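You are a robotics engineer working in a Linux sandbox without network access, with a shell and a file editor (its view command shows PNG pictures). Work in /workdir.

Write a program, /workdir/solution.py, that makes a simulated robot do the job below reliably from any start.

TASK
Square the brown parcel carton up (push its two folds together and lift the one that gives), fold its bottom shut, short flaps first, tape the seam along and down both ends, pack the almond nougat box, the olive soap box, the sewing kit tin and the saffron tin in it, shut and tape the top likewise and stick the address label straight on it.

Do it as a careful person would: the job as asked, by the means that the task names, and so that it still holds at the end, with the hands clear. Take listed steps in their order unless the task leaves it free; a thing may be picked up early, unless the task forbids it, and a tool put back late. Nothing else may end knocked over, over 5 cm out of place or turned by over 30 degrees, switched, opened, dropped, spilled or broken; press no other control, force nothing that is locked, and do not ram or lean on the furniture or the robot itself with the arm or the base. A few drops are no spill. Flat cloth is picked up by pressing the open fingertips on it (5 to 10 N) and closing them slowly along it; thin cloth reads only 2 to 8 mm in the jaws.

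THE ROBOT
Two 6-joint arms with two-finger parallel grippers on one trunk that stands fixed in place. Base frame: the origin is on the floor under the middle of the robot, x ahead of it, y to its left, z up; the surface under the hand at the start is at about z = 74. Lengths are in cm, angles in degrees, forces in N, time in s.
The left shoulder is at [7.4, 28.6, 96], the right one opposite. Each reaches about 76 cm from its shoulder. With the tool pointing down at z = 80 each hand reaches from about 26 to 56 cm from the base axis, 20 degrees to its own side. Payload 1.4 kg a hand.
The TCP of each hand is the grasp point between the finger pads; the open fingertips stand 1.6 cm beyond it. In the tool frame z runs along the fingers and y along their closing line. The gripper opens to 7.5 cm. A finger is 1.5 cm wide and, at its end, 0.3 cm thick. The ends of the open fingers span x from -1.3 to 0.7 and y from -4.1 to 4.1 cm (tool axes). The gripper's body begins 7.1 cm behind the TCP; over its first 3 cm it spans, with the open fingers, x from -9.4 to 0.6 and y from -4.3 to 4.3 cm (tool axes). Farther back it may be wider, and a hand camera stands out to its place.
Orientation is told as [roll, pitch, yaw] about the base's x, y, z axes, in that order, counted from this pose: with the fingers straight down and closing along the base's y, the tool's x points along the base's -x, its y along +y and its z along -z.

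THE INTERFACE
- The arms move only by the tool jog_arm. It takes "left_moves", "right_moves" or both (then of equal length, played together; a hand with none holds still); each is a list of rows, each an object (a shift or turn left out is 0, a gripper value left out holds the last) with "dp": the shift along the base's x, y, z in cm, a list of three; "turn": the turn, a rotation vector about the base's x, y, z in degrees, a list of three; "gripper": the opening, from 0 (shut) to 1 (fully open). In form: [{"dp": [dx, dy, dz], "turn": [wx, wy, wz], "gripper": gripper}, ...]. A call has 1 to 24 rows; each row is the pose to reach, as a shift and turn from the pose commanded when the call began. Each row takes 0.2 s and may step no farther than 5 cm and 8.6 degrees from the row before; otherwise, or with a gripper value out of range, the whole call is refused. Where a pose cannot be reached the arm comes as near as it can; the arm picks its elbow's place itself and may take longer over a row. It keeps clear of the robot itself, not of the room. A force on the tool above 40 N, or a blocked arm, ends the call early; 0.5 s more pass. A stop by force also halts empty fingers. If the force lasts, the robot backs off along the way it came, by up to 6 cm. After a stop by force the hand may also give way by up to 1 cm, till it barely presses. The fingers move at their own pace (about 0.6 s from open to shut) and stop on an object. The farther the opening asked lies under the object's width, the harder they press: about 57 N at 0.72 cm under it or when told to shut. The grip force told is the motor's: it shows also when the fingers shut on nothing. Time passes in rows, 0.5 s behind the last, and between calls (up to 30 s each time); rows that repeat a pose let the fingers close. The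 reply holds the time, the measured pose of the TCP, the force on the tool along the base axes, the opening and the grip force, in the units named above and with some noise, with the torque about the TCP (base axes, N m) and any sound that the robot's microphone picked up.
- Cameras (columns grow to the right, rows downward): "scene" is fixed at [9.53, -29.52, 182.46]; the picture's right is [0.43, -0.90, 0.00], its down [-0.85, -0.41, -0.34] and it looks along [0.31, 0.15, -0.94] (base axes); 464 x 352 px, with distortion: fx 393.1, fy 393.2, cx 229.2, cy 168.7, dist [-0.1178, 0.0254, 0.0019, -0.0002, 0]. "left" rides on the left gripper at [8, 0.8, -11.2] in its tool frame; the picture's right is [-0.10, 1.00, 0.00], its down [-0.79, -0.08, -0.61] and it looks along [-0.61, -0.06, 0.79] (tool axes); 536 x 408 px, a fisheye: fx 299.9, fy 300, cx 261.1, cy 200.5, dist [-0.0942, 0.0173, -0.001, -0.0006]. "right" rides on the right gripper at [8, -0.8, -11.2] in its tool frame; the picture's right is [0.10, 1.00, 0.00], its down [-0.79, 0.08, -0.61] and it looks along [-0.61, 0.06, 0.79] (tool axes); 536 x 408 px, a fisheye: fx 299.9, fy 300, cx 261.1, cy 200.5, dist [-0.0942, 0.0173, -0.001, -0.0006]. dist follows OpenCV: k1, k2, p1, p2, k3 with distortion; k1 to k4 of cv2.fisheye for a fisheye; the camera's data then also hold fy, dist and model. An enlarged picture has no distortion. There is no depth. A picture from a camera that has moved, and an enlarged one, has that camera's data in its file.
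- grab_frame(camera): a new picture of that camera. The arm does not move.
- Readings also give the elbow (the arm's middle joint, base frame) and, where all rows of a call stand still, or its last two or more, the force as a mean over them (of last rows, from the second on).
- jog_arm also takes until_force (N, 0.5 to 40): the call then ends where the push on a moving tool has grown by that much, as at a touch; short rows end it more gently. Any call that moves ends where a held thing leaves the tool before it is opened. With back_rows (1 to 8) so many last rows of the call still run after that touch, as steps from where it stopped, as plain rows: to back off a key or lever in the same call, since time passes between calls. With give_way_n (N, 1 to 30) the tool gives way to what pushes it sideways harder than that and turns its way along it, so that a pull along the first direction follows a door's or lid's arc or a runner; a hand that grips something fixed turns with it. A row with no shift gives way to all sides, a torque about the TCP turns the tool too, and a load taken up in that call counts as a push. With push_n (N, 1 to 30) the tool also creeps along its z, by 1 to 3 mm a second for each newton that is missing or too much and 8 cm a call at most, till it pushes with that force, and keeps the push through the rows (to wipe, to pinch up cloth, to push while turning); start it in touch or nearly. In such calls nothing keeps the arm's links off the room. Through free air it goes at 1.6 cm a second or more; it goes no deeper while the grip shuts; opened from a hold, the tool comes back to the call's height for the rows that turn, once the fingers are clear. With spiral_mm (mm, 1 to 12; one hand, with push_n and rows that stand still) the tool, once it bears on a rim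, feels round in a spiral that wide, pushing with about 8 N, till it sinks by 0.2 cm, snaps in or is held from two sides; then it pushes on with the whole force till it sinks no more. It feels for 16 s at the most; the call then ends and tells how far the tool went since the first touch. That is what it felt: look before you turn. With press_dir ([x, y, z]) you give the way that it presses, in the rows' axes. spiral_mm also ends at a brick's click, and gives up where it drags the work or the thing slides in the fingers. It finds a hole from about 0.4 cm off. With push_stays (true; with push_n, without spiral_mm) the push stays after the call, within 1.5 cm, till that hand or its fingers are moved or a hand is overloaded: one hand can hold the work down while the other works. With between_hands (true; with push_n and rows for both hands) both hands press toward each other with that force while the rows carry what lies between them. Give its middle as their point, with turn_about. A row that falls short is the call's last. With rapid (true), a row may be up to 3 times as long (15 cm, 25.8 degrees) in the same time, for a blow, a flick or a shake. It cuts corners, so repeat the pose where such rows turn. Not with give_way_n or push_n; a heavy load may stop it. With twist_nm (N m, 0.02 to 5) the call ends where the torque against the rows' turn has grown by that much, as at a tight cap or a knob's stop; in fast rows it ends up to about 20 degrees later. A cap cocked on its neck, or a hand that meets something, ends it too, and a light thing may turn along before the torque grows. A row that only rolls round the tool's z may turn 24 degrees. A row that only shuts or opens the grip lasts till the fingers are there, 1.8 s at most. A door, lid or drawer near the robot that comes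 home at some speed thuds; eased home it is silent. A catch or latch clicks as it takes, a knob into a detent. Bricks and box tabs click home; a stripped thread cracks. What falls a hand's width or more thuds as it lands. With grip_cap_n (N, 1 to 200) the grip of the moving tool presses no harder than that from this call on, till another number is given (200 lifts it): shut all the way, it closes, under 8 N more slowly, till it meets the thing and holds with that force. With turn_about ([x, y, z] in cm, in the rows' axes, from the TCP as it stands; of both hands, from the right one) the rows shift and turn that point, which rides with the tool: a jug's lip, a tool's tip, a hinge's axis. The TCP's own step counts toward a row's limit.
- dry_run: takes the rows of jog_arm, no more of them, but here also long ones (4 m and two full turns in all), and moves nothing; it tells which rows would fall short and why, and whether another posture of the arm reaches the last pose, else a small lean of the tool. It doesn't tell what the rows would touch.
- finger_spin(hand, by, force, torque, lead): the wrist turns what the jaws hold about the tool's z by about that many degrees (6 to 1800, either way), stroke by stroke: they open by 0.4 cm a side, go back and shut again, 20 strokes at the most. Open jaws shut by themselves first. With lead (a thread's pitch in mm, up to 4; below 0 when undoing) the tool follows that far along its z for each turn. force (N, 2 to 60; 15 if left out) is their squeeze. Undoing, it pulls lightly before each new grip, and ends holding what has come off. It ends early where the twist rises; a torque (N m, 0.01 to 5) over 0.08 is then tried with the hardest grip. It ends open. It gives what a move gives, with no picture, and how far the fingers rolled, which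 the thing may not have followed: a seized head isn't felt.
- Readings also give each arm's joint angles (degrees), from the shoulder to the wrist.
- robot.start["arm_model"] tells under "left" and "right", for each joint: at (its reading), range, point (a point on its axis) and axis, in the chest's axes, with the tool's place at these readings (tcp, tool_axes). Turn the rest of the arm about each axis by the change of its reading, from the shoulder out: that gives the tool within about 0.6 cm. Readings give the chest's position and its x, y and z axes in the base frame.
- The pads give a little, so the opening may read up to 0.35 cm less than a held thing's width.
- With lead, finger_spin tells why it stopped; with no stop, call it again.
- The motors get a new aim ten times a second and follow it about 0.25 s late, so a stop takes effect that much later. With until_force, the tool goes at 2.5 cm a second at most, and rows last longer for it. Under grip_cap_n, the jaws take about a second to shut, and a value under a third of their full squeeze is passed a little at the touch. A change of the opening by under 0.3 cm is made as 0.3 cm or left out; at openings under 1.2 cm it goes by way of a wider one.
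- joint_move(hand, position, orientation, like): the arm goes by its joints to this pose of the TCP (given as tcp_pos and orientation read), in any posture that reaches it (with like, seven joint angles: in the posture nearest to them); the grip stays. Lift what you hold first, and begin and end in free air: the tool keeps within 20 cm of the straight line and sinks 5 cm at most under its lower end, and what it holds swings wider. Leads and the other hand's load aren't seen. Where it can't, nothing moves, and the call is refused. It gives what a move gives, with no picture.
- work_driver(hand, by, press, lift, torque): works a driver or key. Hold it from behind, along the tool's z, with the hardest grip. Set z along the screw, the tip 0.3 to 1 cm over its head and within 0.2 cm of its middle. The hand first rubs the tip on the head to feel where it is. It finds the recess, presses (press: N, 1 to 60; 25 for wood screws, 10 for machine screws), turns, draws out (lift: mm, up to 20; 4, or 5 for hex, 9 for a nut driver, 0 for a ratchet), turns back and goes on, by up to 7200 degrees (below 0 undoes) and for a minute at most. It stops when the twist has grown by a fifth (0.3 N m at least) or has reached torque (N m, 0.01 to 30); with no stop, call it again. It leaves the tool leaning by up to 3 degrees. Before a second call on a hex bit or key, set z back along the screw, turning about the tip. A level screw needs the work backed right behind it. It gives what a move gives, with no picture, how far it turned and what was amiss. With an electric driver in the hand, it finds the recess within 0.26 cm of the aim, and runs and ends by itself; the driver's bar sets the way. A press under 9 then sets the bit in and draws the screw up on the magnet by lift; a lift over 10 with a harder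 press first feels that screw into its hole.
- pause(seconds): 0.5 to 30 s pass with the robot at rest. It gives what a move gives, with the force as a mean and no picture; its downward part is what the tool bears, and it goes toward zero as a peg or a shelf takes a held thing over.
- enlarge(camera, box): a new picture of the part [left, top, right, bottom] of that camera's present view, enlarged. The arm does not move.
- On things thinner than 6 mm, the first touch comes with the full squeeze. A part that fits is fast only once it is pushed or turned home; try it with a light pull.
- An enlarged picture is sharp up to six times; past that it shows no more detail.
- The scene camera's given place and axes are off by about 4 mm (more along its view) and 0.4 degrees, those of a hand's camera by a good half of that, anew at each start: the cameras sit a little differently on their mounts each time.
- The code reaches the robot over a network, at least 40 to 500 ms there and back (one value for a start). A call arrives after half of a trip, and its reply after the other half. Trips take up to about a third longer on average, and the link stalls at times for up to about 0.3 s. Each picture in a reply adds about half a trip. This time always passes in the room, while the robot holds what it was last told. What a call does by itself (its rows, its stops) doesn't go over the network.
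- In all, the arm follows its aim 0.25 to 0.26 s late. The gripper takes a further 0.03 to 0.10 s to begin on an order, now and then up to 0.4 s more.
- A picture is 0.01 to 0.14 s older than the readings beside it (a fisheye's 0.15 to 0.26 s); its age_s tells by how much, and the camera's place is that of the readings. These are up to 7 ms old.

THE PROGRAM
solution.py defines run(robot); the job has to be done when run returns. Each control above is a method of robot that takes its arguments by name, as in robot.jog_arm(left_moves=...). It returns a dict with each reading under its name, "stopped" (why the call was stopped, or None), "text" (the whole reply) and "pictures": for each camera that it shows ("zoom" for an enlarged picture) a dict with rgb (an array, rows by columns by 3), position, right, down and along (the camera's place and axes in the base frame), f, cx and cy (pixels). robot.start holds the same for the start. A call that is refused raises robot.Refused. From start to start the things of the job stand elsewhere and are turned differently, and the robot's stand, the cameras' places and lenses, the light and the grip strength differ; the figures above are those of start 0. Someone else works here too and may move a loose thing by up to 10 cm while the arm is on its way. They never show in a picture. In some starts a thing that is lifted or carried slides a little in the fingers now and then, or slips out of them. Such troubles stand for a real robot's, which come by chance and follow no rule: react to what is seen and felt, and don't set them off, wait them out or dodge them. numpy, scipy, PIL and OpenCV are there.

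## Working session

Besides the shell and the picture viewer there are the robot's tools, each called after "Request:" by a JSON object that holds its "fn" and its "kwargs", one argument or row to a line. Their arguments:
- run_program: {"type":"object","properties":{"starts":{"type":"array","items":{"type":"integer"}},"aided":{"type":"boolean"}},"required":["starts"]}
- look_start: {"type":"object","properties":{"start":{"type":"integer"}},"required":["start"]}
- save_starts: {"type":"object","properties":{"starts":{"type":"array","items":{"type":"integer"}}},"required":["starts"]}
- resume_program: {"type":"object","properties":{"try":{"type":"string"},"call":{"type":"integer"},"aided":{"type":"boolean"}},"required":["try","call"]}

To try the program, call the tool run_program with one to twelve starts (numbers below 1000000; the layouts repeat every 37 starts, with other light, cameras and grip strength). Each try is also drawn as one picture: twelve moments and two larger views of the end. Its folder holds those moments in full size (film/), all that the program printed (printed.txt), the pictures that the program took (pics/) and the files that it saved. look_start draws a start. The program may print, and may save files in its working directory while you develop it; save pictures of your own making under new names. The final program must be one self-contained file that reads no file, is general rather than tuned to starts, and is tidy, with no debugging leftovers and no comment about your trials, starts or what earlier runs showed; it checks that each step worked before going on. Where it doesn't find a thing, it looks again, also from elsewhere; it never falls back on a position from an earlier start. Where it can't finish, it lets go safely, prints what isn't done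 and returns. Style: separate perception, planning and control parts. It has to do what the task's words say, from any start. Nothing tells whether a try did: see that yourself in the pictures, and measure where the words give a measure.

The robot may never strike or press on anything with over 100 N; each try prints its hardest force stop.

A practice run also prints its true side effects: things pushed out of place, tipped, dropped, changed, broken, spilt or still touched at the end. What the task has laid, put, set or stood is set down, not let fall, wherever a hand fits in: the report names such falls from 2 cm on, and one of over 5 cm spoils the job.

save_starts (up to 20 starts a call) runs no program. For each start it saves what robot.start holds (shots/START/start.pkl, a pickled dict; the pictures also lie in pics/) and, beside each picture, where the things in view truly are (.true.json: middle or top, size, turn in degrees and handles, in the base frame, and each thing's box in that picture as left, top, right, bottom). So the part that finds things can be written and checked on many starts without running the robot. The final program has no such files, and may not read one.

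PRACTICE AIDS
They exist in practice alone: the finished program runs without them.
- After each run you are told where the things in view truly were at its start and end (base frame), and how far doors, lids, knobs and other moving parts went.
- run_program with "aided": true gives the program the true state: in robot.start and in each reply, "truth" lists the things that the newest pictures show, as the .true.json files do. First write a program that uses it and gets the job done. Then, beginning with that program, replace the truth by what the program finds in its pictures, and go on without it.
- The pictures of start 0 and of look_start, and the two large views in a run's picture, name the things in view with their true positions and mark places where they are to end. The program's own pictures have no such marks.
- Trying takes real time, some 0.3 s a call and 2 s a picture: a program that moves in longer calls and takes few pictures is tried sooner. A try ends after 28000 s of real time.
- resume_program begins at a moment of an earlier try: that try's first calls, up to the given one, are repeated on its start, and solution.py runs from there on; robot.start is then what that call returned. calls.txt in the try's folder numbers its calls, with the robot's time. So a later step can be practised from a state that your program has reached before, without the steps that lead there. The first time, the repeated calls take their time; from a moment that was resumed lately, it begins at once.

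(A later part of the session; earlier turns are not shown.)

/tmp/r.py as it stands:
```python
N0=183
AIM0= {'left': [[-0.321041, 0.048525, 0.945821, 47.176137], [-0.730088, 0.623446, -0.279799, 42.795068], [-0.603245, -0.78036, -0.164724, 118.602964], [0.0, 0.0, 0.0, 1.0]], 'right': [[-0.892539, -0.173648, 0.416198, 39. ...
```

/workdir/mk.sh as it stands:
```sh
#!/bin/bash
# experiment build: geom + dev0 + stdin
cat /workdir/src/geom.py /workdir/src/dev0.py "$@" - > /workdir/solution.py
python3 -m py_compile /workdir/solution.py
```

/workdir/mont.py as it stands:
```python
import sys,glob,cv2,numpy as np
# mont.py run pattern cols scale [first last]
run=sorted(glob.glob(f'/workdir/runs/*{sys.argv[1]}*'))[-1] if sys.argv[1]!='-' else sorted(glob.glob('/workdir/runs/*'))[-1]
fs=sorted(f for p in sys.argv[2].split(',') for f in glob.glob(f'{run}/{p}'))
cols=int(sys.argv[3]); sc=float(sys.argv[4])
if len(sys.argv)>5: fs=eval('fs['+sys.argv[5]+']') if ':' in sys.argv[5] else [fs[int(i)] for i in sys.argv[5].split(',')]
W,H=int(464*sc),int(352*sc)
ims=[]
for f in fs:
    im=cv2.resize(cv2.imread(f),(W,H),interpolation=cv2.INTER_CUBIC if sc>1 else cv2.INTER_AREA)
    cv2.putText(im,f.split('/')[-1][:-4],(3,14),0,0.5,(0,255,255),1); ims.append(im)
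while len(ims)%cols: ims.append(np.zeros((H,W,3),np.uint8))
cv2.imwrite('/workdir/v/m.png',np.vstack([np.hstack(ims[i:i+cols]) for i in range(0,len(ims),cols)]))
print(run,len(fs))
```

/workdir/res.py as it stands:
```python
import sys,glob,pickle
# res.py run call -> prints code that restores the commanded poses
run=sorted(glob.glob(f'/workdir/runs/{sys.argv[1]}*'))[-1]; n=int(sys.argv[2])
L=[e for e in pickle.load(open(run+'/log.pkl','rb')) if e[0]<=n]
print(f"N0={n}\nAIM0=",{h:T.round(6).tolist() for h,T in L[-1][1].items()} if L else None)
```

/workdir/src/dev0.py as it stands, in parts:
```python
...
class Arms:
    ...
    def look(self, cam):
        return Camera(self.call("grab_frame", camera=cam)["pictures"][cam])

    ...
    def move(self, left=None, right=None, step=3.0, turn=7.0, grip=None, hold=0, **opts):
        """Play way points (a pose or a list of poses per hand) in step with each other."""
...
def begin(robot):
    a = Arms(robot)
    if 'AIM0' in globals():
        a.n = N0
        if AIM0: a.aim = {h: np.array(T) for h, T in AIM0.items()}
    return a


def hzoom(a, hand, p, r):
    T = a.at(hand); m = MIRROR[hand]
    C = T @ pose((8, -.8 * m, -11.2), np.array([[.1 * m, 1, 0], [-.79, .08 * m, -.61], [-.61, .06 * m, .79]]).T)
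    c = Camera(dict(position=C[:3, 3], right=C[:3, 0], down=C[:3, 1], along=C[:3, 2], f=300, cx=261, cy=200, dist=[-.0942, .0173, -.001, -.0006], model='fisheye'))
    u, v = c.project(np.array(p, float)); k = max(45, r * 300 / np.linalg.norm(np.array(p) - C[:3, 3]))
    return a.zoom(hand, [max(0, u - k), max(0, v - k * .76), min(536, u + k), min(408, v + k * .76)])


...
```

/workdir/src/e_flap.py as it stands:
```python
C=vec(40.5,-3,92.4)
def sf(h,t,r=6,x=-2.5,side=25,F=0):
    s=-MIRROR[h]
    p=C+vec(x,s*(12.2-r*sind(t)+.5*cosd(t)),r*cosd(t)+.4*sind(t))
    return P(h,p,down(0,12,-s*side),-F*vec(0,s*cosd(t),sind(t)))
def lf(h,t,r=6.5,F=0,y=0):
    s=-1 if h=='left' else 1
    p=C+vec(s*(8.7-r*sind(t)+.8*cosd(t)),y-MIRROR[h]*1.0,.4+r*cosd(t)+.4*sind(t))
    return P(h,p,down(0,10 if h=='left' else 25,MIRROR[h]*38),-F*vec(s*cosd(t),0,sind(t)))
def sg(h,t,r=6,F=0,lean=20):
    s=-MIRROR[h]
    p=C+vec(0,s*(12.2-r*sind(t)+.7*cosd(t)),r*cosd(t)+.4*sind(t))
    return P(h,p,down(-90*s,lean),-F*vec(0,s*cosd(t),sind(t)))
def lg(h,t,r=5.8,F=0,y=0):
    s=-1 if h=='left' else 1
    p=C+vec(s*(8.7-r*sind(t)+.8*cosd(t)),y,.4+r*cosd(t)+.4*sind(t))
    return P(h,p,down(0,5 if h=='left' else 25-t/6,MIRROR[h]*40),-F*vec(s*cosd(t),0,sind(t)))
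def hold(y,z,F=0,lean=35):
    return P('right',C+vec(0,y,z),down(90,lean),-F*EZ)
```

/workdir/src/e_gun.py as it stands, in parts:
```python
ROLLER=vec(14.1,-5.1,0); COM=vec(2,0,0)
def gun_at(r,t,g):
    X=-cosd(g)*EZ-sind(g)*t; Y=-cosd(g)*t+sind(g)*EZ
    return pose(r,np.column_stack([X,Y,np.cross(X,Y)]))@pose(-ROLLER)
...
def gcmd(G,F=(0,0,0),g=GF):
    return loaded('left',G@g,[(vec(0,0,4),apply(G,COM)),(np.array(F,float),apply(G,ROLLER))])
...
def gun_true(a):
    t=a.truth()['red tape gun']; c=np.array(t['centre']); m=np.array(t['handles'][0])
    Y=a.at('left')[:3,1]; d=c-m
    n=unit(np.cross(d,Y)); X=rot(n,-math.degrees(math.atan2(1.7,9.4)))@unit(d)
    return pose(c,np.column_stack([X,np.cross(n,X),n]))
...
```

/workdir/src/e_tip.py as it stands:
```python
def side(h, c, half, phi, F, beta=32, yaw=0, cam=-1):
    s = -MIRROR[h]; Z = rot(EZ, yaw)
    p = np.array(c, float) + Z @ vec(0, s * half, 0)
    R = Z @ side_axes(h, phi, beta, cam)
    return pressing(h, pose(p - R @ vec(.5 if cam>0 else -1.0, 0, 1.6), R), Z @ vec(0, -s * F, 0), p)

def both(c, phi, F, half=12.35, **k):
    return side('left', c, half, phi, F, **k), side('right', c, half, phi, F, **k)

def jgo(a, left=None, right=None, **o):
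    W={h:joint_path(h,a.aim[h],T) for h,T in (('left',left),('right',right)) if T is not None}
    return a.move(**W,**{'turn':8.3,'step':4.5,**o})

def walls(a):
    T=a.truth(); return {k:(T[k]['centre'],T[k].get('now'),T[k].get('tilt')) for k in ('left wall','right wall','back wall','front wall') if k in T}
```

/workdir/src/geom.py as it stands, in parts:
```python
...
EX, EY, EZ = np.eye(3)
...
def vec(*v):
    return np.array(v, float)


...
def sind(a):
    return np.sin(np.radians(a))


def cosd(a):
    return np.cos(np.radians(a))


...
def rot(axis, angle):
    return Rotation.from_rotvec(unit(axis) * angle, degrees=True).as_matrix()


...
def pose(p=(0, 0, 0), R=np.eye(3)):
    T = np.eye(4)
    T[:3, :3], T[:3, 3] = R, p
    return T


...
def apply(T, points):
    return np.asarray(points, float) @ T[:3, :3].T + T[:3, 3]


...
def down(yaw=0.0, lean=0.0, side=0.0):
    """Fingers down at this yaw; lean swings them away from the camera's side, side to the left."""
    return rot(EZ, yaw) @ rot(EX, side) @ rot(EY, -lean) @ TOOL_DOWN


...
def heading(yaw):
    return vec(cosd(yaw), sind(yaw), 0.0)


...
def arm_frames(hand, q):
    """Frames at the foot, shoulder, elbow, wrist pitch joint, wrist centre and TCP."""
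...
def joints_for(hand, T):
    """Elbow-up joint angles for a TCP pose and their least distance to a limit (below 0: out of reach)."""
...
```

Request:
{"fn": "resume_program", "kwargs": {
  "try": "067_start7",
  "call": 183,
  "aided": true
}}

```text
start 7: the program ran to its end; ended at 413 s after 28 calls; force stops 0; side effects: parcel gun is still touched; parcel back is still touched; picture: runs/071_start7/film.png
truly, at the start (base frame, cm): brown parcel carton middle [46.0, 4.5, 74.2], turned -90.0 degrees; almond nougat box middle [60.4, -43.7, 75.3], turned -1.0 degrees; brown parcel carton inside top [41.5, 4.5, 82.8], turned -90.0 degrees; olive soap box middle [39.0, -31.2, 75.7], turned -88.0 degrees; sewing kit tin middle [51.2, -30.5, 75.2], turned -71.0 degrees; saffron tin middle [36.4, -46.7, 75.2], turned -98.0 degrees; address label middle [50.5, 42.5, 81.5], turned -90.0 degrees; drawer front panel middle [38.3, -70.0, 77.6], turned -90.0 degrees; softener insert middle [42.5, -53.6, 75.9], turned -87.0 degrees; label feeder middle [53.1, 42.5, 77.7], turned -90.0 degrees; liquid detergent gate middle [55.0, -54.0, 76.8], turned -85.0 degrees; red tape gun middle [49.4, 26.5, 76.9], turned 0.0 degrees; soap drawer body middle [54.6, -70.0, 76.4], turned -90.0 degrees; bleach insert middle [41.5, -85.9, 75.9], turned -94.0 degrees; brown parcel carton left bottom flap middle [37.0, 8.0, 74.9], turned to 0.0 degrees (shut 90.0, open 0.0); brown parcel carton left wall middle [46.0, 8.0, 74.9], turned to 2.0 degrees (shut 90.0, open 0.0)
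truly, at the end (base frame, cm): brown parcel carton middle [33.6, 5.7, 87.6], turned -125.0 degrees; almond nougat box middle [60.4, -43.7, 75.3], turned -1.0 degrees; olive soap box middle [39.0, -31.2, 75.7], turned -88.0 degrees; sewing kit tin middle [51.2, -30.5, 75.2], turned -71.0 degrees; saffron tin middle [36.4, -46.7, 75.2], turned -98.0 degrees; address label middle [50.5, 42.5, 81.5], turned -90.0 degrees; brown parcel carton back wall middle [47.4, -4.8, 87.6], turned to 92.3 degrees (shut 90.0, open 0.0); brown parcel carton right wall middle [33.5, -9.5, 87.6], turned to 87.7 degrees (shut 90.0, open 0.0); red tape gun middle [40.5, -1.0, 110.9], turned 54.0 degrees; brown parcel carton right bottom flap middle [36.1, -6.1, 91.6], turned to 99.5 degrees (shut 90.0, open 0.0); brown parcel carton back bottom flap middle [43.9, -2.3, 92.7], turned to 90.4 degrees (shut 90.0, open 0.0); brown parcel carton back top flap middle [47.4, -4.7, 78.3], turned to 0.6 degrees (shut 90.0, open 0.0); brown parcel carton right top flap middle [33.5, -9.5, 78.7], turned to -0.1 degrees (shut 90.0, open 0.0); brown parcel carton front bottom flap middle [37.2, 3.3, 92.7], turned to 90.4 degrees (shut 90.0, open 0.0); brown parcel carton left bottom flap middle [45.0, 7.1, 91.7], turned to 98.7 degrees (shut 90.0, open 0.0); carton leaflet middle [80.9, -4.0, 87.3], turned -90.0 degrees
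truly, parts that move: brown parcel carton left bottom flap turns from 90 (shut) to 0 (open) degrees: 0 at the start, 0 to 98.7 on the way, 98.7 at the end; brown parcel carton left wall turns from 90 (shut) to 0 (open) degrees: 2 at the start, 2 to 2 on the way, 2 at the end; brown parcel carton right wall turns from 90 (shut) to 0 (open) degrees: 87.7 at the start, 87.7 to 87.7 on the way, 87.7 at the end; brown parcel carton right bottom flap turns from 90 (shut) to 0 (open) degrees: 99.6 at the start, 99.5 to 99.6 on the way, 99.5 at the end; brown parcel carton back bottom flap turns from 90 (shut) to 0 (open) degrees: 90.2 at the start, 90.2 to 90.4 on the way, 90.4 at the end; brown parcel carton back wall turns from 90 (shut) to 0 (open) degrees: 92.3 at the start, 92.3 to 92.3 on the way, 92.3 at the end; brown parcel carton right top flap turns from 90 (shut) to 0 (open) degrees: -0.1 at the start, -0.1 to -0.1 on the way, -0.1 at the end; brown parcel carton front bottom flap turns from 90 (shut) to 0 (open) degrees: 90.4 at the start, 90.4 to 90.4 on the way, 90.4 at the end
186 above s,n,z [-9.8 -0.1  3.6] gamma -3 [5.1, -1.8, 1.8]
188 2N s,n,z [-10.3  -0.7   1.2] gamma -2 [-2.7, 0.9, -6.9]
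  HEARD 190 rip
191 5N s,n,z [-10.2  -0.7   1.2] gamma -2 [-1.3, 0.9, -1.5]
194 roll s,n,z [-8.7 -0.6  1.2] gamma -1 [1.1, 0.4, 2.3]
  HEARD 196 rip
197 g10 s,n,z [-8.  -0.1  1.2] gamma 9 [1.1, -0.1, 2.4]
199 g20 s,n,z [-7.6 -0.1  1.2] gamma 19 [1.1, -0.2, 2.5]
202 g30 s,n,z [-7.6  0.2  1.2] gamma 29 [0.1, 0.2, 0.3]
204 g40 s,n,z [-7.6  0.8  1.2] gamma 40 [0.0, 2.1, 0.1]
  HEARD 206 rip
207 roll s,n,z [-5.9  0.5  1.2] gamma 41 [-0.2, 2.9, -1.6]
210 lift s,n,z [-4.4  1.1  4. ] gamma 41 [-1.1, 4.2, -6.9]
```

```bash
cd /workdir; python3 mont.py - 'pics/*zoom.png' 4 .85 -7:
```

```text
/workdir/runs/071_start7 7
```

View /workdir/v/m.png

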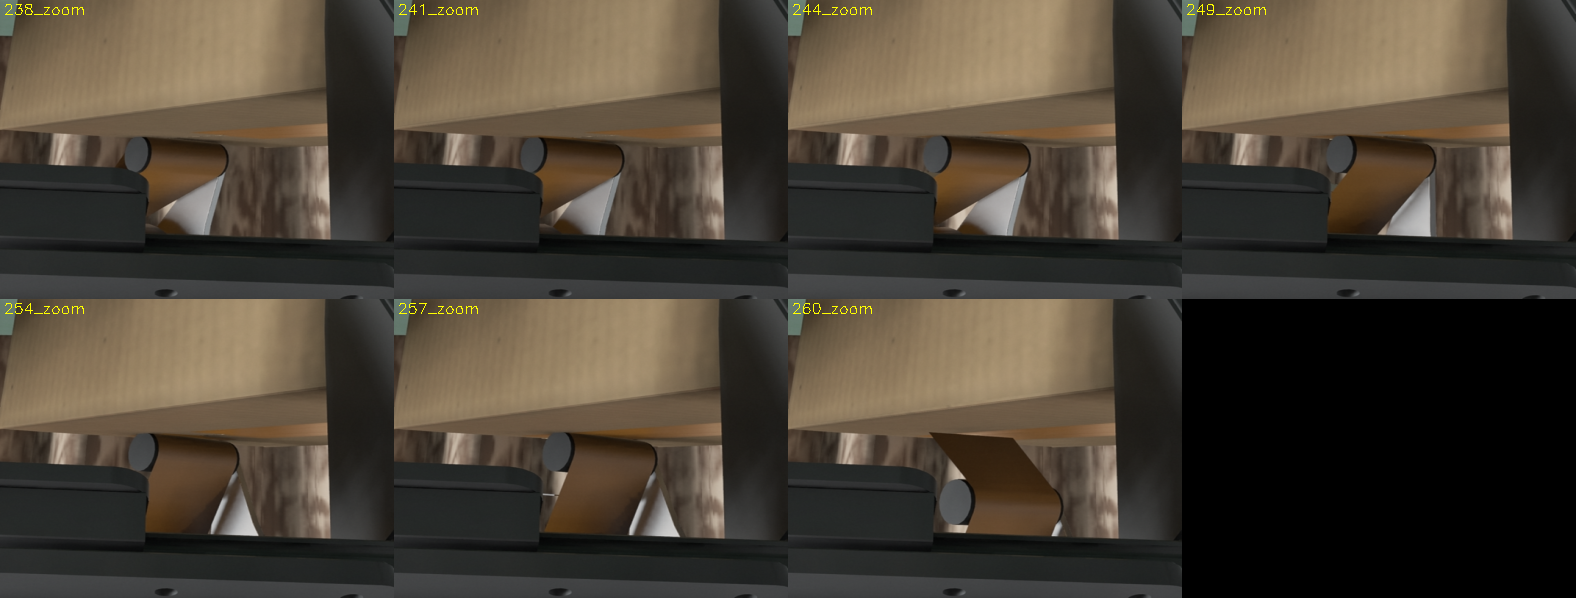

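```bash
cd /workdir; python3 res.py 071 211 > /tmp/r.py; ./mk.sh /tmp/r.py src/e_tip.py src/e_flap.py src/e_gun.py <<'E'
def run(robot):
    a=begin(robot); g=g57
    c=vec(40.4,.3,92.9); t=heading(-125); n=heading(-35)
    def st(tag,z=True):
        a.look('scene'); 
        try: G=gun_true(a); r=apply(G,ROLLER)-c; print(a.n,tag,'s,n,z',np.round([r@t,r@n,r[2]],1),'gamma',round(-math.degrees(math.asin(G[:3,0]@t))),a.state['left_ft_force'])
        except KeyError: pass
        if z: hzoom(a,'right',c-4*t+2*EZ,10)
    def cmd(s,z,ga,Ft=0,Fz=0): return gcmd(gun_at(c+(s+.5)*t+z*EZ,t,ga),Ft*t+Fz*EZ,g)
    a.move(left=[cmd(-4,3,0),cmd(-3,3,-30)],step=1.5,hold=2); st('-30')
    for ga in (-45,-55,-65,-75):
        a.move(left=[cmd(-3,3,ga)],step=1,turn=4,hold=2); st(f'g{ga}')
    a.move(left=[cmd(-8,4,-10),cmd(-8,1.25,0,0,-6)],step=1,hold=2); st('again')
    for z in (4,6,8,10):
        a.move(left=[cmd(-8,z,-10)],step=1,hold=2); st(f'z{z}',z in(6,10))
E
```

```text
(no output)
```

Request:
{"fn": "resume_program", "kwargs": {
  "try": "071_start7",
  "call": 211,
  "aided": true
}}

```text
start 7: the program ran to its end; ended at 444 s after 29 calls; force stops 0; side effects: parcel gun is still touched; parcel back is still touched; picture: runs/072_start7/film.png
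truly, at the start (base frame, cm): brown parcel carton middle [46.0, 4.5, 74.2], turned -90.0 degrees; almond nougat box middle [60.4, -43.7, 75.3], turned -1.0 degrees; brown parcel carton inside top [41.5, 4.5, 82.8], turned -90.0 degrees; olive soap box middle [39.0, -31.2, 75.7], turned -88.0 degrees; sewing kit tin middle [51.2, -30.5, 75.2], turned -71.0 degrees; saffron tin middle [36.4, -46.7, 75.2], turned -98.0 degrees; address label middle [50.5, 42.5, 81.5], turned -90.0 degrees; drawer front panel middle [38.3, -70.0, 77.6], turned -90.0 degrees; softener insert middle [42.5, -53.6, 75.9], turned -87.0 degrees; label feeder middle [53.1, 42.5, 77.7], turned -90.0 degrees; liquid detergent gate middle [55.0, -54.0, 76.8], turned -85.0 degrees; red tape gun middle [49.4, 26.5, 76.9], turned 0.0 degrees; soap drawer body middle [54.6, -70.0, 76.4], turned -90.0 degrees; bleach insert middle [41.5, -85.9, 75.9], turned -94.0 degrees; brown parcel carton left bottom flap middle [37.0, 8.0, 74.9], turned to 0.0 degrees (shut 90.0, open 0.0); brown parcel carton left wall middle [46.0, 8.0, 74.9], turned to 2.0 degrees (shut 90.0, open 0.0)
truly, at the end (base frame, cm): brown parcel carton middle [33.6, 5.7, 87.6], turned -125.0 degrees; almond nougat box middle [60.4, -43.7, 75.3], turned -1.0 degrees; brown parcel carton inside top [40.7, 0.7, 92.1], turned -125.0 degrees; olive soap box middle [39.0, -31.2, 75.7], turned -88.0 degrees; sewing kit tin middle [51.2, -30.5, 75.2], turned -71.0 degrees; saffron tin middle [36.4, -46.7, 75.2], turned -98.0 degrees; address label middle [50.5, 42.5, 81.5], turned -90.0 degrees; brown parcel carton back wall middle [47.4, -4.8, 87.6], turned to 92.3 degrees (shut 90.0, open 0.0); brown parcel carton right wall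 middle [33.5, -9.5, 87.6], turned to 87.7 degrees (shut 90.0, open 0.0); red tape gun middle [49.3, 12.6, 116.4], turned -127.0 degrees; brown parcel carton right bottom flap middle [36.1, -6.1, 91.6], turned to 99.5 degrees (shut 90.0, open 0.0); brown parcel carton back bottom flap middle [43.9, -2.3, 92.7], turned to 90.3 degrees (shut 90.0, open 0.0); brown parcel carton back top flap middle [47.4, -4.8, 78.3], turned to 0.7 degrees (shut 90.0, open 0.0); brown parcel carton right top flap middle [33.5, -9.5, 78.7], turned to -0.1 degrees (shut 90.0, open 0.0); brown parcel carton front bottom flap middle [37.1, 3.2, 92.7], turned to 90.5 degrees (shut 90.0, open 0.0); brown parcel carton left bottom flap middle [44.9, 7.0, 91.7], turned to 98.7 degrees (shut 90.0, open 0.0)
truly, parts that move: brown parcel carton left bottom flap turns from 90 (shut) to 0 (open) degrees: 0 at the start, 0 to 98.7 on the way, 98.7 at the end; brown parcel carton left wall turns from 90 (shut) to 0 (open) degrees: 2 at the start, 2 to 2 on the way, 2 at the end; brown parcel carton right wall turns from 90 (shut) to 0 (open) degrees: 87.7 at the start, 87.7 to 87.7 on the way, 87.7 at the end; brown parcel carton right bottom flap turns from 90 (shut) to 0 (open) degrees: 99.6 at the start, 99.5 to 99.6 on the way, 99.5 at the end; brown parcel carton back bottom flap turns from 90 (shut) to 0 (open) degrees: 90.2 at the start, 90.2 to 90.4 on the way, 90.3 at the end; brown parcel carton back wall turns from 90 (shut) to 0 (open) degrees: 92.3 at the start, 92.3 to 92.3 on the way, 92.3 at the end; brown parcel carton right top flap turns from 90 (shut) to 0 (open) degrees: -0.1 at the start, -0.1 to -0.1 on the way, -0.1 at the end; brown parcel carton front bottom flap turns from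 90 (shut) to 0 (open) degrees: 90.4 at the start, 90.4 to 90.5 on the way, 90.5 at the end
213 -30 s,n,z [-2.8  0.1  4. ] gamma -32 [0.1, 0.7, -3.2]
216 g-45 s,n,z [-3.2  0.7  4.1] gamma -47 [-0.2, -0.8, -3.2]
219 g-55 s,n,z [-3.5  0.8  3.9] gamma -57 [-0.1, -0.3, -3.4]
222 g-65 s,n,z [-4.7  1.3  5.3] gamma -68 [1.7, 1.9, -0.3]
225 g-75 s,n,z [-6.3  1.8  6. ] gamma -78 [1.7, 4.3, 1.5]
229 again s,n,z [-6.8 -1.1  1.2] gamma -3 [0.9, 0.8, 3.7]
232 z4 s,n,z [-7.5  0.1  4.4] gamma -11 [-2.3, -0.7, -5.2]
234 z6 s,n,z [-7.4  0.3  6.6] gamma -12 [-2.1, -0.3, -6.4]
237 z8 s,n,z [-7.4  0.2  8.7] gamma -12 [-2.4, 0.3, -7.4]
  HEARD 238 snap
239 z10 s,n,z [-7.2  0.4 10.8] gamma -12 [-2.5, 0.0, -6.2]
```

```bash
cd /workdir; python3 mont.py - 'pics/*zoom.png' 4 .85 -8:
```

```text
/workdir/runs/072_start7 8
```

View /workdir/v/m.png

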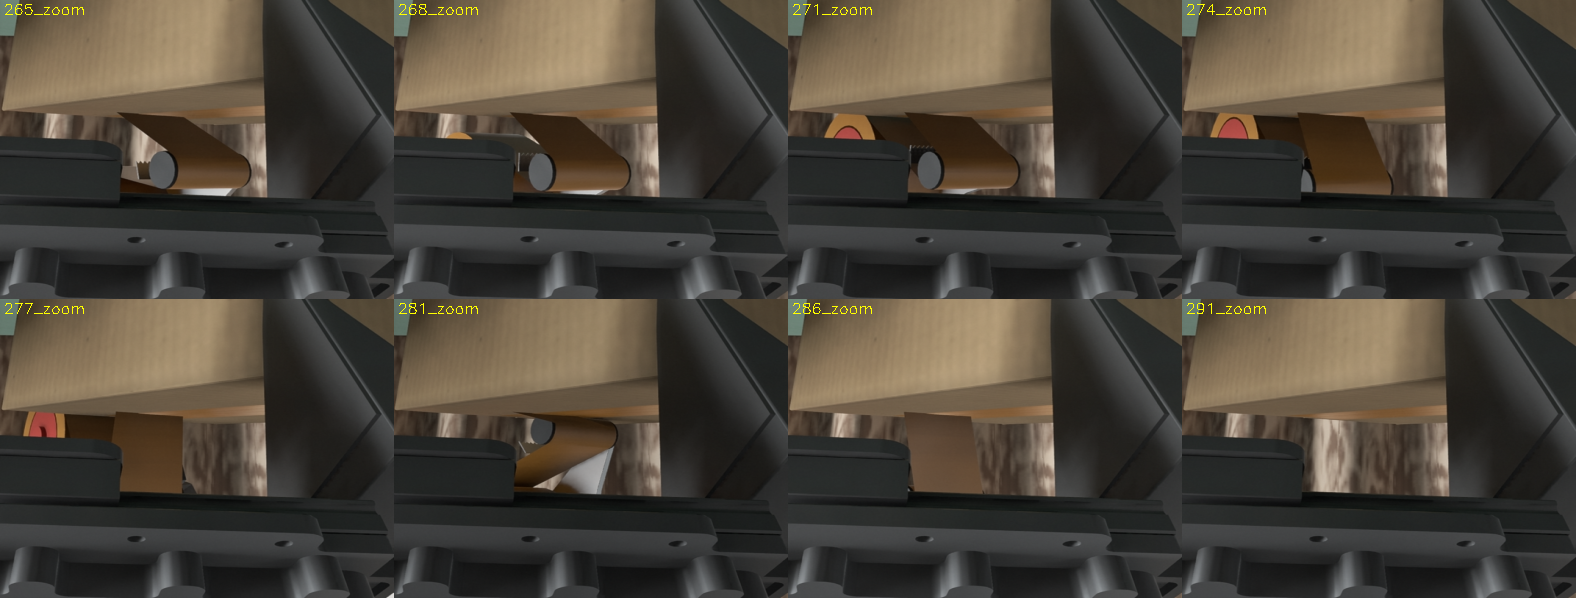

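```bash
cd /workdir; cat > /tmp/s3.py <<'E'
exec(open('/workdir/src/geom.py').read()); exec(open('/workdir/src/e_gun.py').read())
np.set_printoptions(suppress=True,linewidth=200)
HAND=np.array([(-4.4,0,-16.6,3.7),(-4.4,0,-12,3.7),(-1,3,-8.5,2.2),(-1,-3,-8.5,2.2),(-7.5,3,-8.5,2.2),(-7.5,-3,-8.5,2.2),(-.3,0,.5,1.4),(-2,0,-3.5,2.5),(8,0,-12,2.8),(3,0,-13,1.5)])
GUN=np.array([(x,-1.7,0,1.8) for x in (-14,-11,-8,-5)]+[(3.7+2.8*cosd(u),.9+2.8*sind(u),0,2.9) for u in range(0,360,60)])
def balls(T,B): return np.c_[apply(T,B[:,:3]),B[:,3]]
def arm(h,T):
    q,m=joints_for(h,T); f=arm_frames(h,q)
    return np.vstack([balls(f[1],np.array([(0,0,z,4.2) for z in (0,7,14,20,26.4)])),balls(f[2],np.array([(x,0,6,3.7) for x in (3,7,11,15,20,24.5)])),balls(f[4],np.array([(0,0,0,3.7)])),balls(T,HAND)]),m
def gap(A,B): return (np.linalg.norm(A[:,None,:3]-B[None,:,:3],axis=2)-A[:,None,3]-B[None,:,3]).min()
def grip(L,k): return pose((14.1-L,-1.7,0),rot(EY,90-k))
def room(B,foot):
    leaf=np.where(B[:,2]-B[:,3]>101,B[:,2]-B[:,3]-101+np.maximum(0,(foot-B[:,0])*.85+(B[:,2]-74)*.53-B[:,3]),(foot-B[:,0])*.85+(B[:,2]-74)*.53-B[:,3]).min()
    return leaf
def beam(B):
    d=np.hypot(np.maximum(B[:,0]-15.5,0),np.maximum(B[:,2]-85,0))-B[:,3]; return d.min()
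def evaluate(X,Y,hd,L,k,top,foot,g2=45):
    t=heading(hd); n=heading(hd+90); c=vec(X,Y,top); g=grip(L,k)
    P1=[(-13.6,-4.5,-50),(-13.6,0,-45),(-4,1.25,-25)]; P2=[(4,1.25,0),(12.35,1.25,20),(13.6,-.5,g2),(13.6,-4.5,g2)]
    out={}
    def left(P):
        r=[]
        for s,z,ga in P:
            G=gun_at(c+s*t+z*EZ,t,ga); A,m=arm('left',G@g); r.append((A,balls(G,GUN),m))
        return r
    l1,l2=left(P1),left(P2)
    out['r1']=min(r[2] for r in l1)/4; out['r2']=min(r[2] for r in l2)/4
    out['leaf']=min(room(np.vstack(r[:2]),foot) for r in l1); out['beam']=min(beam(np.vstack([r[0][11:],r[1]])) for r in l2)
    B2=np.vstack([np.vstack(r[:2]) for r in l2]); best=(-99,)
    for s in (-2,3,7):
      for yaw,lean,side in ((90,45,0),(70,45,15),(50,35,35),(20,20,50),(110,45,0),(80,60,0)):
        R=down(yaw,lean,side); p=c+6.5*n+s*t; A,m=arm('right',pose(p-R@vec(-.3,0,1.6),R))
        best=max(best,(min(gap(A[:-4],B2),gap(A[-2:],B2),m/4),s,yaw,lean,side))
    out['arms']=best[0]
    return min(out.values()),{k:round(float(v),1) for k,v in out.items()},best[1:]
if __name__=='__main__':
  for L,k in ((26.8,70),(24,70),(24,90),(24,105)):
    for top in (92.9,84.8):
      for (foot,edge,Ymax) in ((56,17,-4),(58,18,6),(70,27,3),(78,36,-2)):
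        res=[]
        for hd in (-125,-135,-145,-155,-165):
          for X in np.arange(max(edge+11,31),foot-14,3):
            for Y in (Ymax-4,Ymax):
              res.append((evaluate(X,Y,hd,L,k,top,foot),hd,int(X),Y))
        res.sort(key=lambda r:-r[0][0]); r=res[0]; print(L,k,top,(foot,edge,Ymax),r[1:],round(r[0][0],1),r[0][1:])
E
time python3 /tmp/s3.py
```

```text
26.8 70 92.9 (56, 17, -4) (-145, 31, -4) 2.4 ({'r1': 2.4, 'r2': 6.3, 'leaf': 7.0, 'beam': 9.5, 'arms': 2.9}, (7, 80, 60, 0))
26.8 70 92.9 (58, 18, 6) (-135, 31, 6) 3.4 ({'r1': 3.4, 'r2': 4.6, 'leaf': 11.4, 'beam': 9.8, 'arms': 4.6}, (7, 50, 35, 35))
26.8 70 92.9 (70, 27, 3) (-135, 38, -1) 0.2 ({'r1': 1.5, 'r2': 5.0, 'leaf': 15.7, 'beam': 13.1, 'arms': 0.2}, (7, 20, 20, 50))
26.8 70 92.9 (78, 36, -2) (-125, 47, -2) -3.8 ({'r1': -0.0, 'r2': -3.8, 'leaf': 18.0, 'beam': 19.9, 'arms': -2.8}, (-2, 90, 45, 0))
26.8 70 84.8 (56, 17, -4) (-145, 31, -4) 1.5 ({'r1': 4.7, 'r2': 6.3, 'leaf': 2.8, 'beam': 1.5, 'arms': 2.7}, (3, 20, 20, 50))
26.8 70 84.8 (58, 18, 6) (-135, 34, 6) 3.6 ({'r1': 3.6, 'r2': 5.4, 'leaf': 4.6, 'beam': 4.6, 'arms': 4.6}, (7, 50, 35, 35))
26.8 70 84.8 (70, 27, 3) (-135, 38, 3) 2.8 ({'r1': 4.3, 'r2': 6.6, 'leaf': 11.4, 'beam': 7.8, 'arms': 2.8}, (7, 50, 35, 35))
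26.8 70 84.8 (78, 36, -2) (-125, 53, -2) -3.6 ({'r1': -3.6, 'r2': 0.7, 'leaf': 8.6, 'beam': 14.7, 'arms': -3.0}, (-2, 20, 20, 50))
24 70 92.9 (56, 17, -4) (-145, 31, -4) 2.9 ({'r1': 4.9, 'r2': 6.6, 'leaf': 7.0, 'beam': 9.5, 'arms': 2.9}, (-2, 20, 20, 50))
24 70 92.9 (58, 18, 6) (-135, 34, 6) 3.7 ({'r1': 3.7, 'r2': 5.7, 'leaf': 8.9, 'beam': 10.9, 'arms': 4.6}, (7, 50, 35, 35))
24 70 92.9 (70, 27, 3) (-135, 38, 3) 2.9 ({'r1': 3.3, 'r2': 7.0, 'leaf': 15.7, 'beam': 13.1, 'arms': 2.9}, (7, 50, 35, 35))
24 70 92.9 (78, 36, -2) (-125, 50, -2) -2.1 ({'r1': -0.6, 'r2': -0.8, 'leaf': 15.5, 'beam': 19.2, 'arms': -2.1}, (-2, 90, 45, 0))
24 70 84.8 (56, 17, -4) (-145, 31, -4) 1.5 ({'r1': 4.9, 'r2': 6.6, 'leaf': 2.8, 'beam': 1.5, 'arms': 2.7}, (-2, 20, 20, 50))
24 70 84.8 (58, 18, 6) (-135, 34, 6) 3.7 ({'r1': 3.7, 'r2': 5.7, 'leaf': 4.6, 'beam': 4.6, 'arms': 4.6}, (7, 50, 35, 35))
24 70 84.8 (70, 27, 3) (-135, 38, 3) 3.2 ({'r1': 4.5, 'r2': 7.0, 'leaf': 11.4, 'beam': 7.8, 'arms': 3.2}, (7, 50, 35, 35))
24 70 84.8 (78, 36, -2) (-135, 47, -2) -2.3 ({'r1': -2.3, 'r2': 9.6, 'leaf': 10.5, 'beam': 9.9, 'arms': -1.6}, (7, 80, 60, 0))
24 90 92.9 (56, 17, -4) (-155, 31, -8) 5.0 ({'r1': 7.7, 'r2': 11.7, 'leaf': 5.0, 'beam': 9.4, 'arms': 5.1}, (-2, 20, 20, 50))
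24 90 92.9 (58, 18, 6) (-145, 31, 2) 5.5 ({'r1': 6.0, 'r2': 8.9, 'leaf': 8.7, 'beam': 9.5, 'arms': 5.5}, (3, 50, 35, 35))
24 90 92.9 (70, 27, 3) (-145, 38, 3) 5.5 ({'r1': 6.1, 'r2': 10.8, 'leaf': 13.0, 'beam': 11.9, 'arms': 5.5}, (3, 50, 35, 35))
24 90 92.9 (78, 36, -2) (-135, 50, -2) 1.3 ({'r1': 1.3, 'r2': 13.2, 'leaf': 12.3, 'beam': 17.1, 'arms': 1.3}, (7, 80, 60, 0))
24 90 84.8 (56, 17, -4) (-145, 31, -4) 1.5 ({'r1': 7.1, 'r2': 8.0, 'leaf': 2.8, 'beam': 1.5, 'arms': 2.7}, (-2, 20, 20, 50))
24 90 84.8 (58, 18, 6) (-135, 34, 6) 4.6 ({'r1': 6.1, 'r2': 6.9, 'leaf': 4.6, 'beam': 4.6, 'arms': 4.6}, (7, 50, 35, 35))
24 90 84.8 (70, 27, 3) (-145, 41, 3) 5.5 ({'r1': 6.2, 'r2': 6.3, 'leaf': 6.2, 'beam': 6.2, 'arms': 5.5}, (3, 50, 35, 35))
24 90 84.8 (78, 36, -2) (-135, 50, -2) 1.8 ({'r1': 2.9, 'r2': 9.1, 'leaf': 8.0, 'beam': 10.7, 'arms': 1.8}, (7, 80, 60, 0))
24 105 92.9 (56, 17, -4) (-155, 31, -8) 5.0 ({'r1': 6.5, 'r2': 6.1, 'leaf': 5.0, 'beam': 9.4, 'arms': 5.1}, (-2, 20, 20, 50))
24 105 92.9 (58, 18, 6) (-155, 31, 2) 5.3 ({'r1': 5.3, 'r2': 5.6, 'leaf': 6.7, 'beam': 9.4, 'arms': 7.2}, (3, 20, 20, 50))
24 105 92.9 (70, 27, 3) (-155, 38, -1) 6.0 ({'r1': 7.5, 'r2': 6.0, 'leaf': 10.9, 'beam': 11.1, 'arms': 7.2}, (3, 20, 20, 50))
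24 105 92.9 (78, 36, -2) (-145, 47, -2) 2.4 ({'r1': 2.4, 'r2': 6.5, 'leaf': 12.1, 'beam': 14.9, 'arms': 3.4}, (7, 20, 20, 50))
24 105 84.8 (56, 17, -4) (-145, 31, -4) 0.9 ({'r1': 0.9, 'r2': 1.4, 'leaf': 2.8, 'beam': 1.5, 'arms': 2.7}, (-2, 20, 20, 50))
24 105 84.8 (58, 18, 6) (-135, 37, 2) 1.1 ({'r1': 1.1, 'r2': 1.1, 'leaf': 2.0, 'beam': 4.2, 'arms': 2.7}, (7, 20, 20, 50))
24 105 84.8 (70, 27, 3) (-135, 47, -1) 2.6 ({'r1': 5.5, 'r2': 2.9, 'leaf': 3.7, 'beam': 9.6, 'arms': 2.6}, (7, 70, 45, 15))
24 105 84.8 (78, 36, -2) (-135, 47, -2) 2.6 ({'r1': 5.6, 'r2': 3.2, 'leaf': 10.5, 'beam': 9.6, 'arms': 2.6}, (7, 70, 45, 15))
real	0m14.167s
user	0m13.235s
sys	0m0.272s
```

```bash
cd /workdir; for d in runs/028_* runs/041_* runs/004_*; do echo $d $(stat -c '%y' $d/solution.py $d/printed.txt $d/film.png | cut -c12-19) $(tail -1 $d/calls.txt); done; cat runs/055_start7/printed.txt | grep -v '|' | cut -c1-150; cat runs/054_start7/printed.txt | grep -v '|' | cut -c1-150; awk '/^def run/{p=1} p' runs/042_start7/solution.py; tail -5 runs/042_start7/printed.txt
```

```text
runs/028_start10 15:00:50 15:01:58 00:00:00 22 42.5 s grab_frame
runs/028_start27 15:00:49 15:02:03 00:00:00 23 46.1 s grab_frame
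runs/028_start32 15:00:49 15:01:53 00:00:00 23 38.7 s grab_frame
runs/041_start32 15:39:20 15:40:15 00:00:00 23 45.1 s grab_frame
runs/041_start7 15:39:20 15:40:11 00:00:00 21 43.8 s grab_frame
runs/004_start20 13:21:57 13:22:02 00:00:00 6 2.1 s enlarge
runs/004_start7 13:22:00 13:22:03 00:00:00 6 0.6 s enlarge
[75]  {'left b': 153.2, 'right b': 142.4, 'left wall': 87.8, 'right wall': 87.8} [40.4, -2.9, 92.1] -90.0
[77] back {'right b': 75.9, 'left b': 81.7, 'left wall': 87.7, 'right wall': 87.7} None None
[79]  {'left b': 161.6, 'right b': 164.0, 'right wall': 87.6, 'left wall': 87.6} [40.4, -2.7, 92.1] -91.0
[81] back {'left b': 100.9, 'right b': 101.5, 'left wall': 87.7, 'right wall': 87.7} None None
[83]  {'left b': 162.3, 'right b': 163.5, 'left wall': 87.2, 'right wall': 87.2} [40.5, -2.5, 92.1] -91.0
[85] held 43 {'left b': 162.0, 'right b': 163.2, 'left wall': 87.2, 'right wall': 87.2} [40.5, -2.5, 92.1] -91.0
[87] back {'left b': 110.1, 'right b': 110.2, 'left wall': 87.6, 'right wall': 87.6} None None
[89]  {'left b': 162.1, 'right b': 163.6, 'right wall': 87.8, 'left wall': 87.8} [40.6, -2.5, 92.1] -91.0
[92] held 85 {'left b': 161.8, 'right b': 163.2, 'right wall': 87.8, 'left wall': 87.8} [40.6, -2.5, 92.1] -91.0
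[94] back {'left b': 98.9, 'right b': 99.7, 'left wall': 87.8, 'right wall': 87.8} None None
[61]  {'left b': 108.5, 'right b': 106.1, 'left wall': 87.8, 'right wall': 87.8} [40.4, -2.9, 92.1] -90.0
[63] back {'right b': 57.8, 'left b': 59.6, 'left wall': 87.7, 'right wall': 87.7} [40.4, -2.9, 92.1] -90.0
[65]  {'left b': 111.2, 'right b': 108.1, 'left wall': 87.8, 'right wall': 87.8} [40.4, -2.9, 92.1] -90.0
[67] back {'right b': 60.2, 'left b': 62.0, 'left wall': 87.8, 'right wall': 87.8} [40.4, -2.9, 92.1] -90.0
[69]  {'right b': 108.9, 'left b': 111.4, 'left wall': 87.7, 'right wall': 87.7} [40.4, -2.9, 92.1] -90.0
[72] back {'right b': 65.6, 'left b': 67.6, 'right wall': 87.7, 'left wall': 87.7} [40.4, -2.9, 92.1] -90.0
[75]  {'right b': 65.5, 'left b': 67.6, 'right wall': 88.1, 'left wall': 88.1} [40.5, -3.0, 92.1] -90.0
[77]  {'back b': 5.9, 'front b': 5.5, 'right b': 65.6, 'left b': 67.5, 'right wall': 90.0, 'left wall': 90.0} [40.5, -3.7, 92.1] -99.0
[79]  {'back b': 5.9, 'front b': 5.7, 'right b': 65.8, 'left b': 67.5, 'right wall': 90.0, 'left wall': 90.0} [40.5, -3.6, 92.1] -103.0
[81]  {'back b': 6.0, 'front b': 5.8, 'right b': 65.9, 'left b': 67.5, 'right wall': 90.0, 'left wall': 90.0} [40.7, -3.8, 92.1] -110.0
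def run(robot):
    a=begin(robot)
    X=42; YL=11.5; YE=2
    play(a,[sq(X,YL,YE,t,f) for t,f in ((27,20),(33,10),(40,6),(50,4))]+[sq(X,YL,YE,t,3 if t<90 else 1.5,np.interp(t,(80,100),(0,3))) for t in range(55,101,5)],step=2); rep(a,'100')
    A=a.aim['left']
    a.move(left=[shifted(A,(0,4,2)),shifted(A,(-2,9,10)),pose((34,YE+22,96),down(0,0,-20))],hold=0); rep(a,'left off')
    a.move(right=[sq(X,YE,YE,t,0,3)[1] for t in range(105,166,5)],step=2,hold=2); rep(a,'165')
    a.move(right=[sq(X,YE,YE,t,0,0)[1] for t in range(160,79,-10)],step=2,hold=1); rep(a,'80')
    a.move(right=shifted(a.aim['right'],(0,-8,6)),hold=1); rep(a,'off')
    a.call('pause',seconds=10); rep(a,'10 s')
[17]  {'right wall': 79.5, 'right b': -0.0, 'back wall': 100.5, 'left b': -0.1, 'back b': -0.0, 'back t': 0.0, 'left wall': 79.5, 'left t': -0.0} [37.9, -2.9, 82.8] -89.0
[18] off | l [33.8 23.9 95.6] e[-0.2 -0.1 -0.4] r[-0.  0.  0.] F[-1.  1. -1.] o0.0 | r [ 41.7 -33.2  97.2] e[-0.1  0.3 -0.2] r[-0.  0. -0.] F[ 0.  1. -2.] o0.0
[19]  {'left b': -0.1, 'right wall': 79.4, 'left wall': 79.4, 'right b': -0.0, 'right t': -0.1, 'left t': -0.0, 'back wall': 100.6, 'back b': -0.0} [37.9, -2.9, 82.8] -89.0
[20] 10 s | l [33.9 23.9 95.6] e[-0.1 -0.1 -0.4] r[-0.  0.  0.] F[ 1. -1. -1.] o0.0 | r [ 41.7 -33.3  97.2] e[-0.   0.3 -0.1] r[-0.  0. -0.] F[ 0.  1. -0.] o0.0
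[21]  {'left b': -0.1, 'right wall': 79.4, 'left wall': 79.4, 'right b': -0.0, 'right t': -0.1, 'left t': -0.0, 'back wall': 100.6, 'back b': -0.0} [37.9, -2.9, 82.8] -89.0
```

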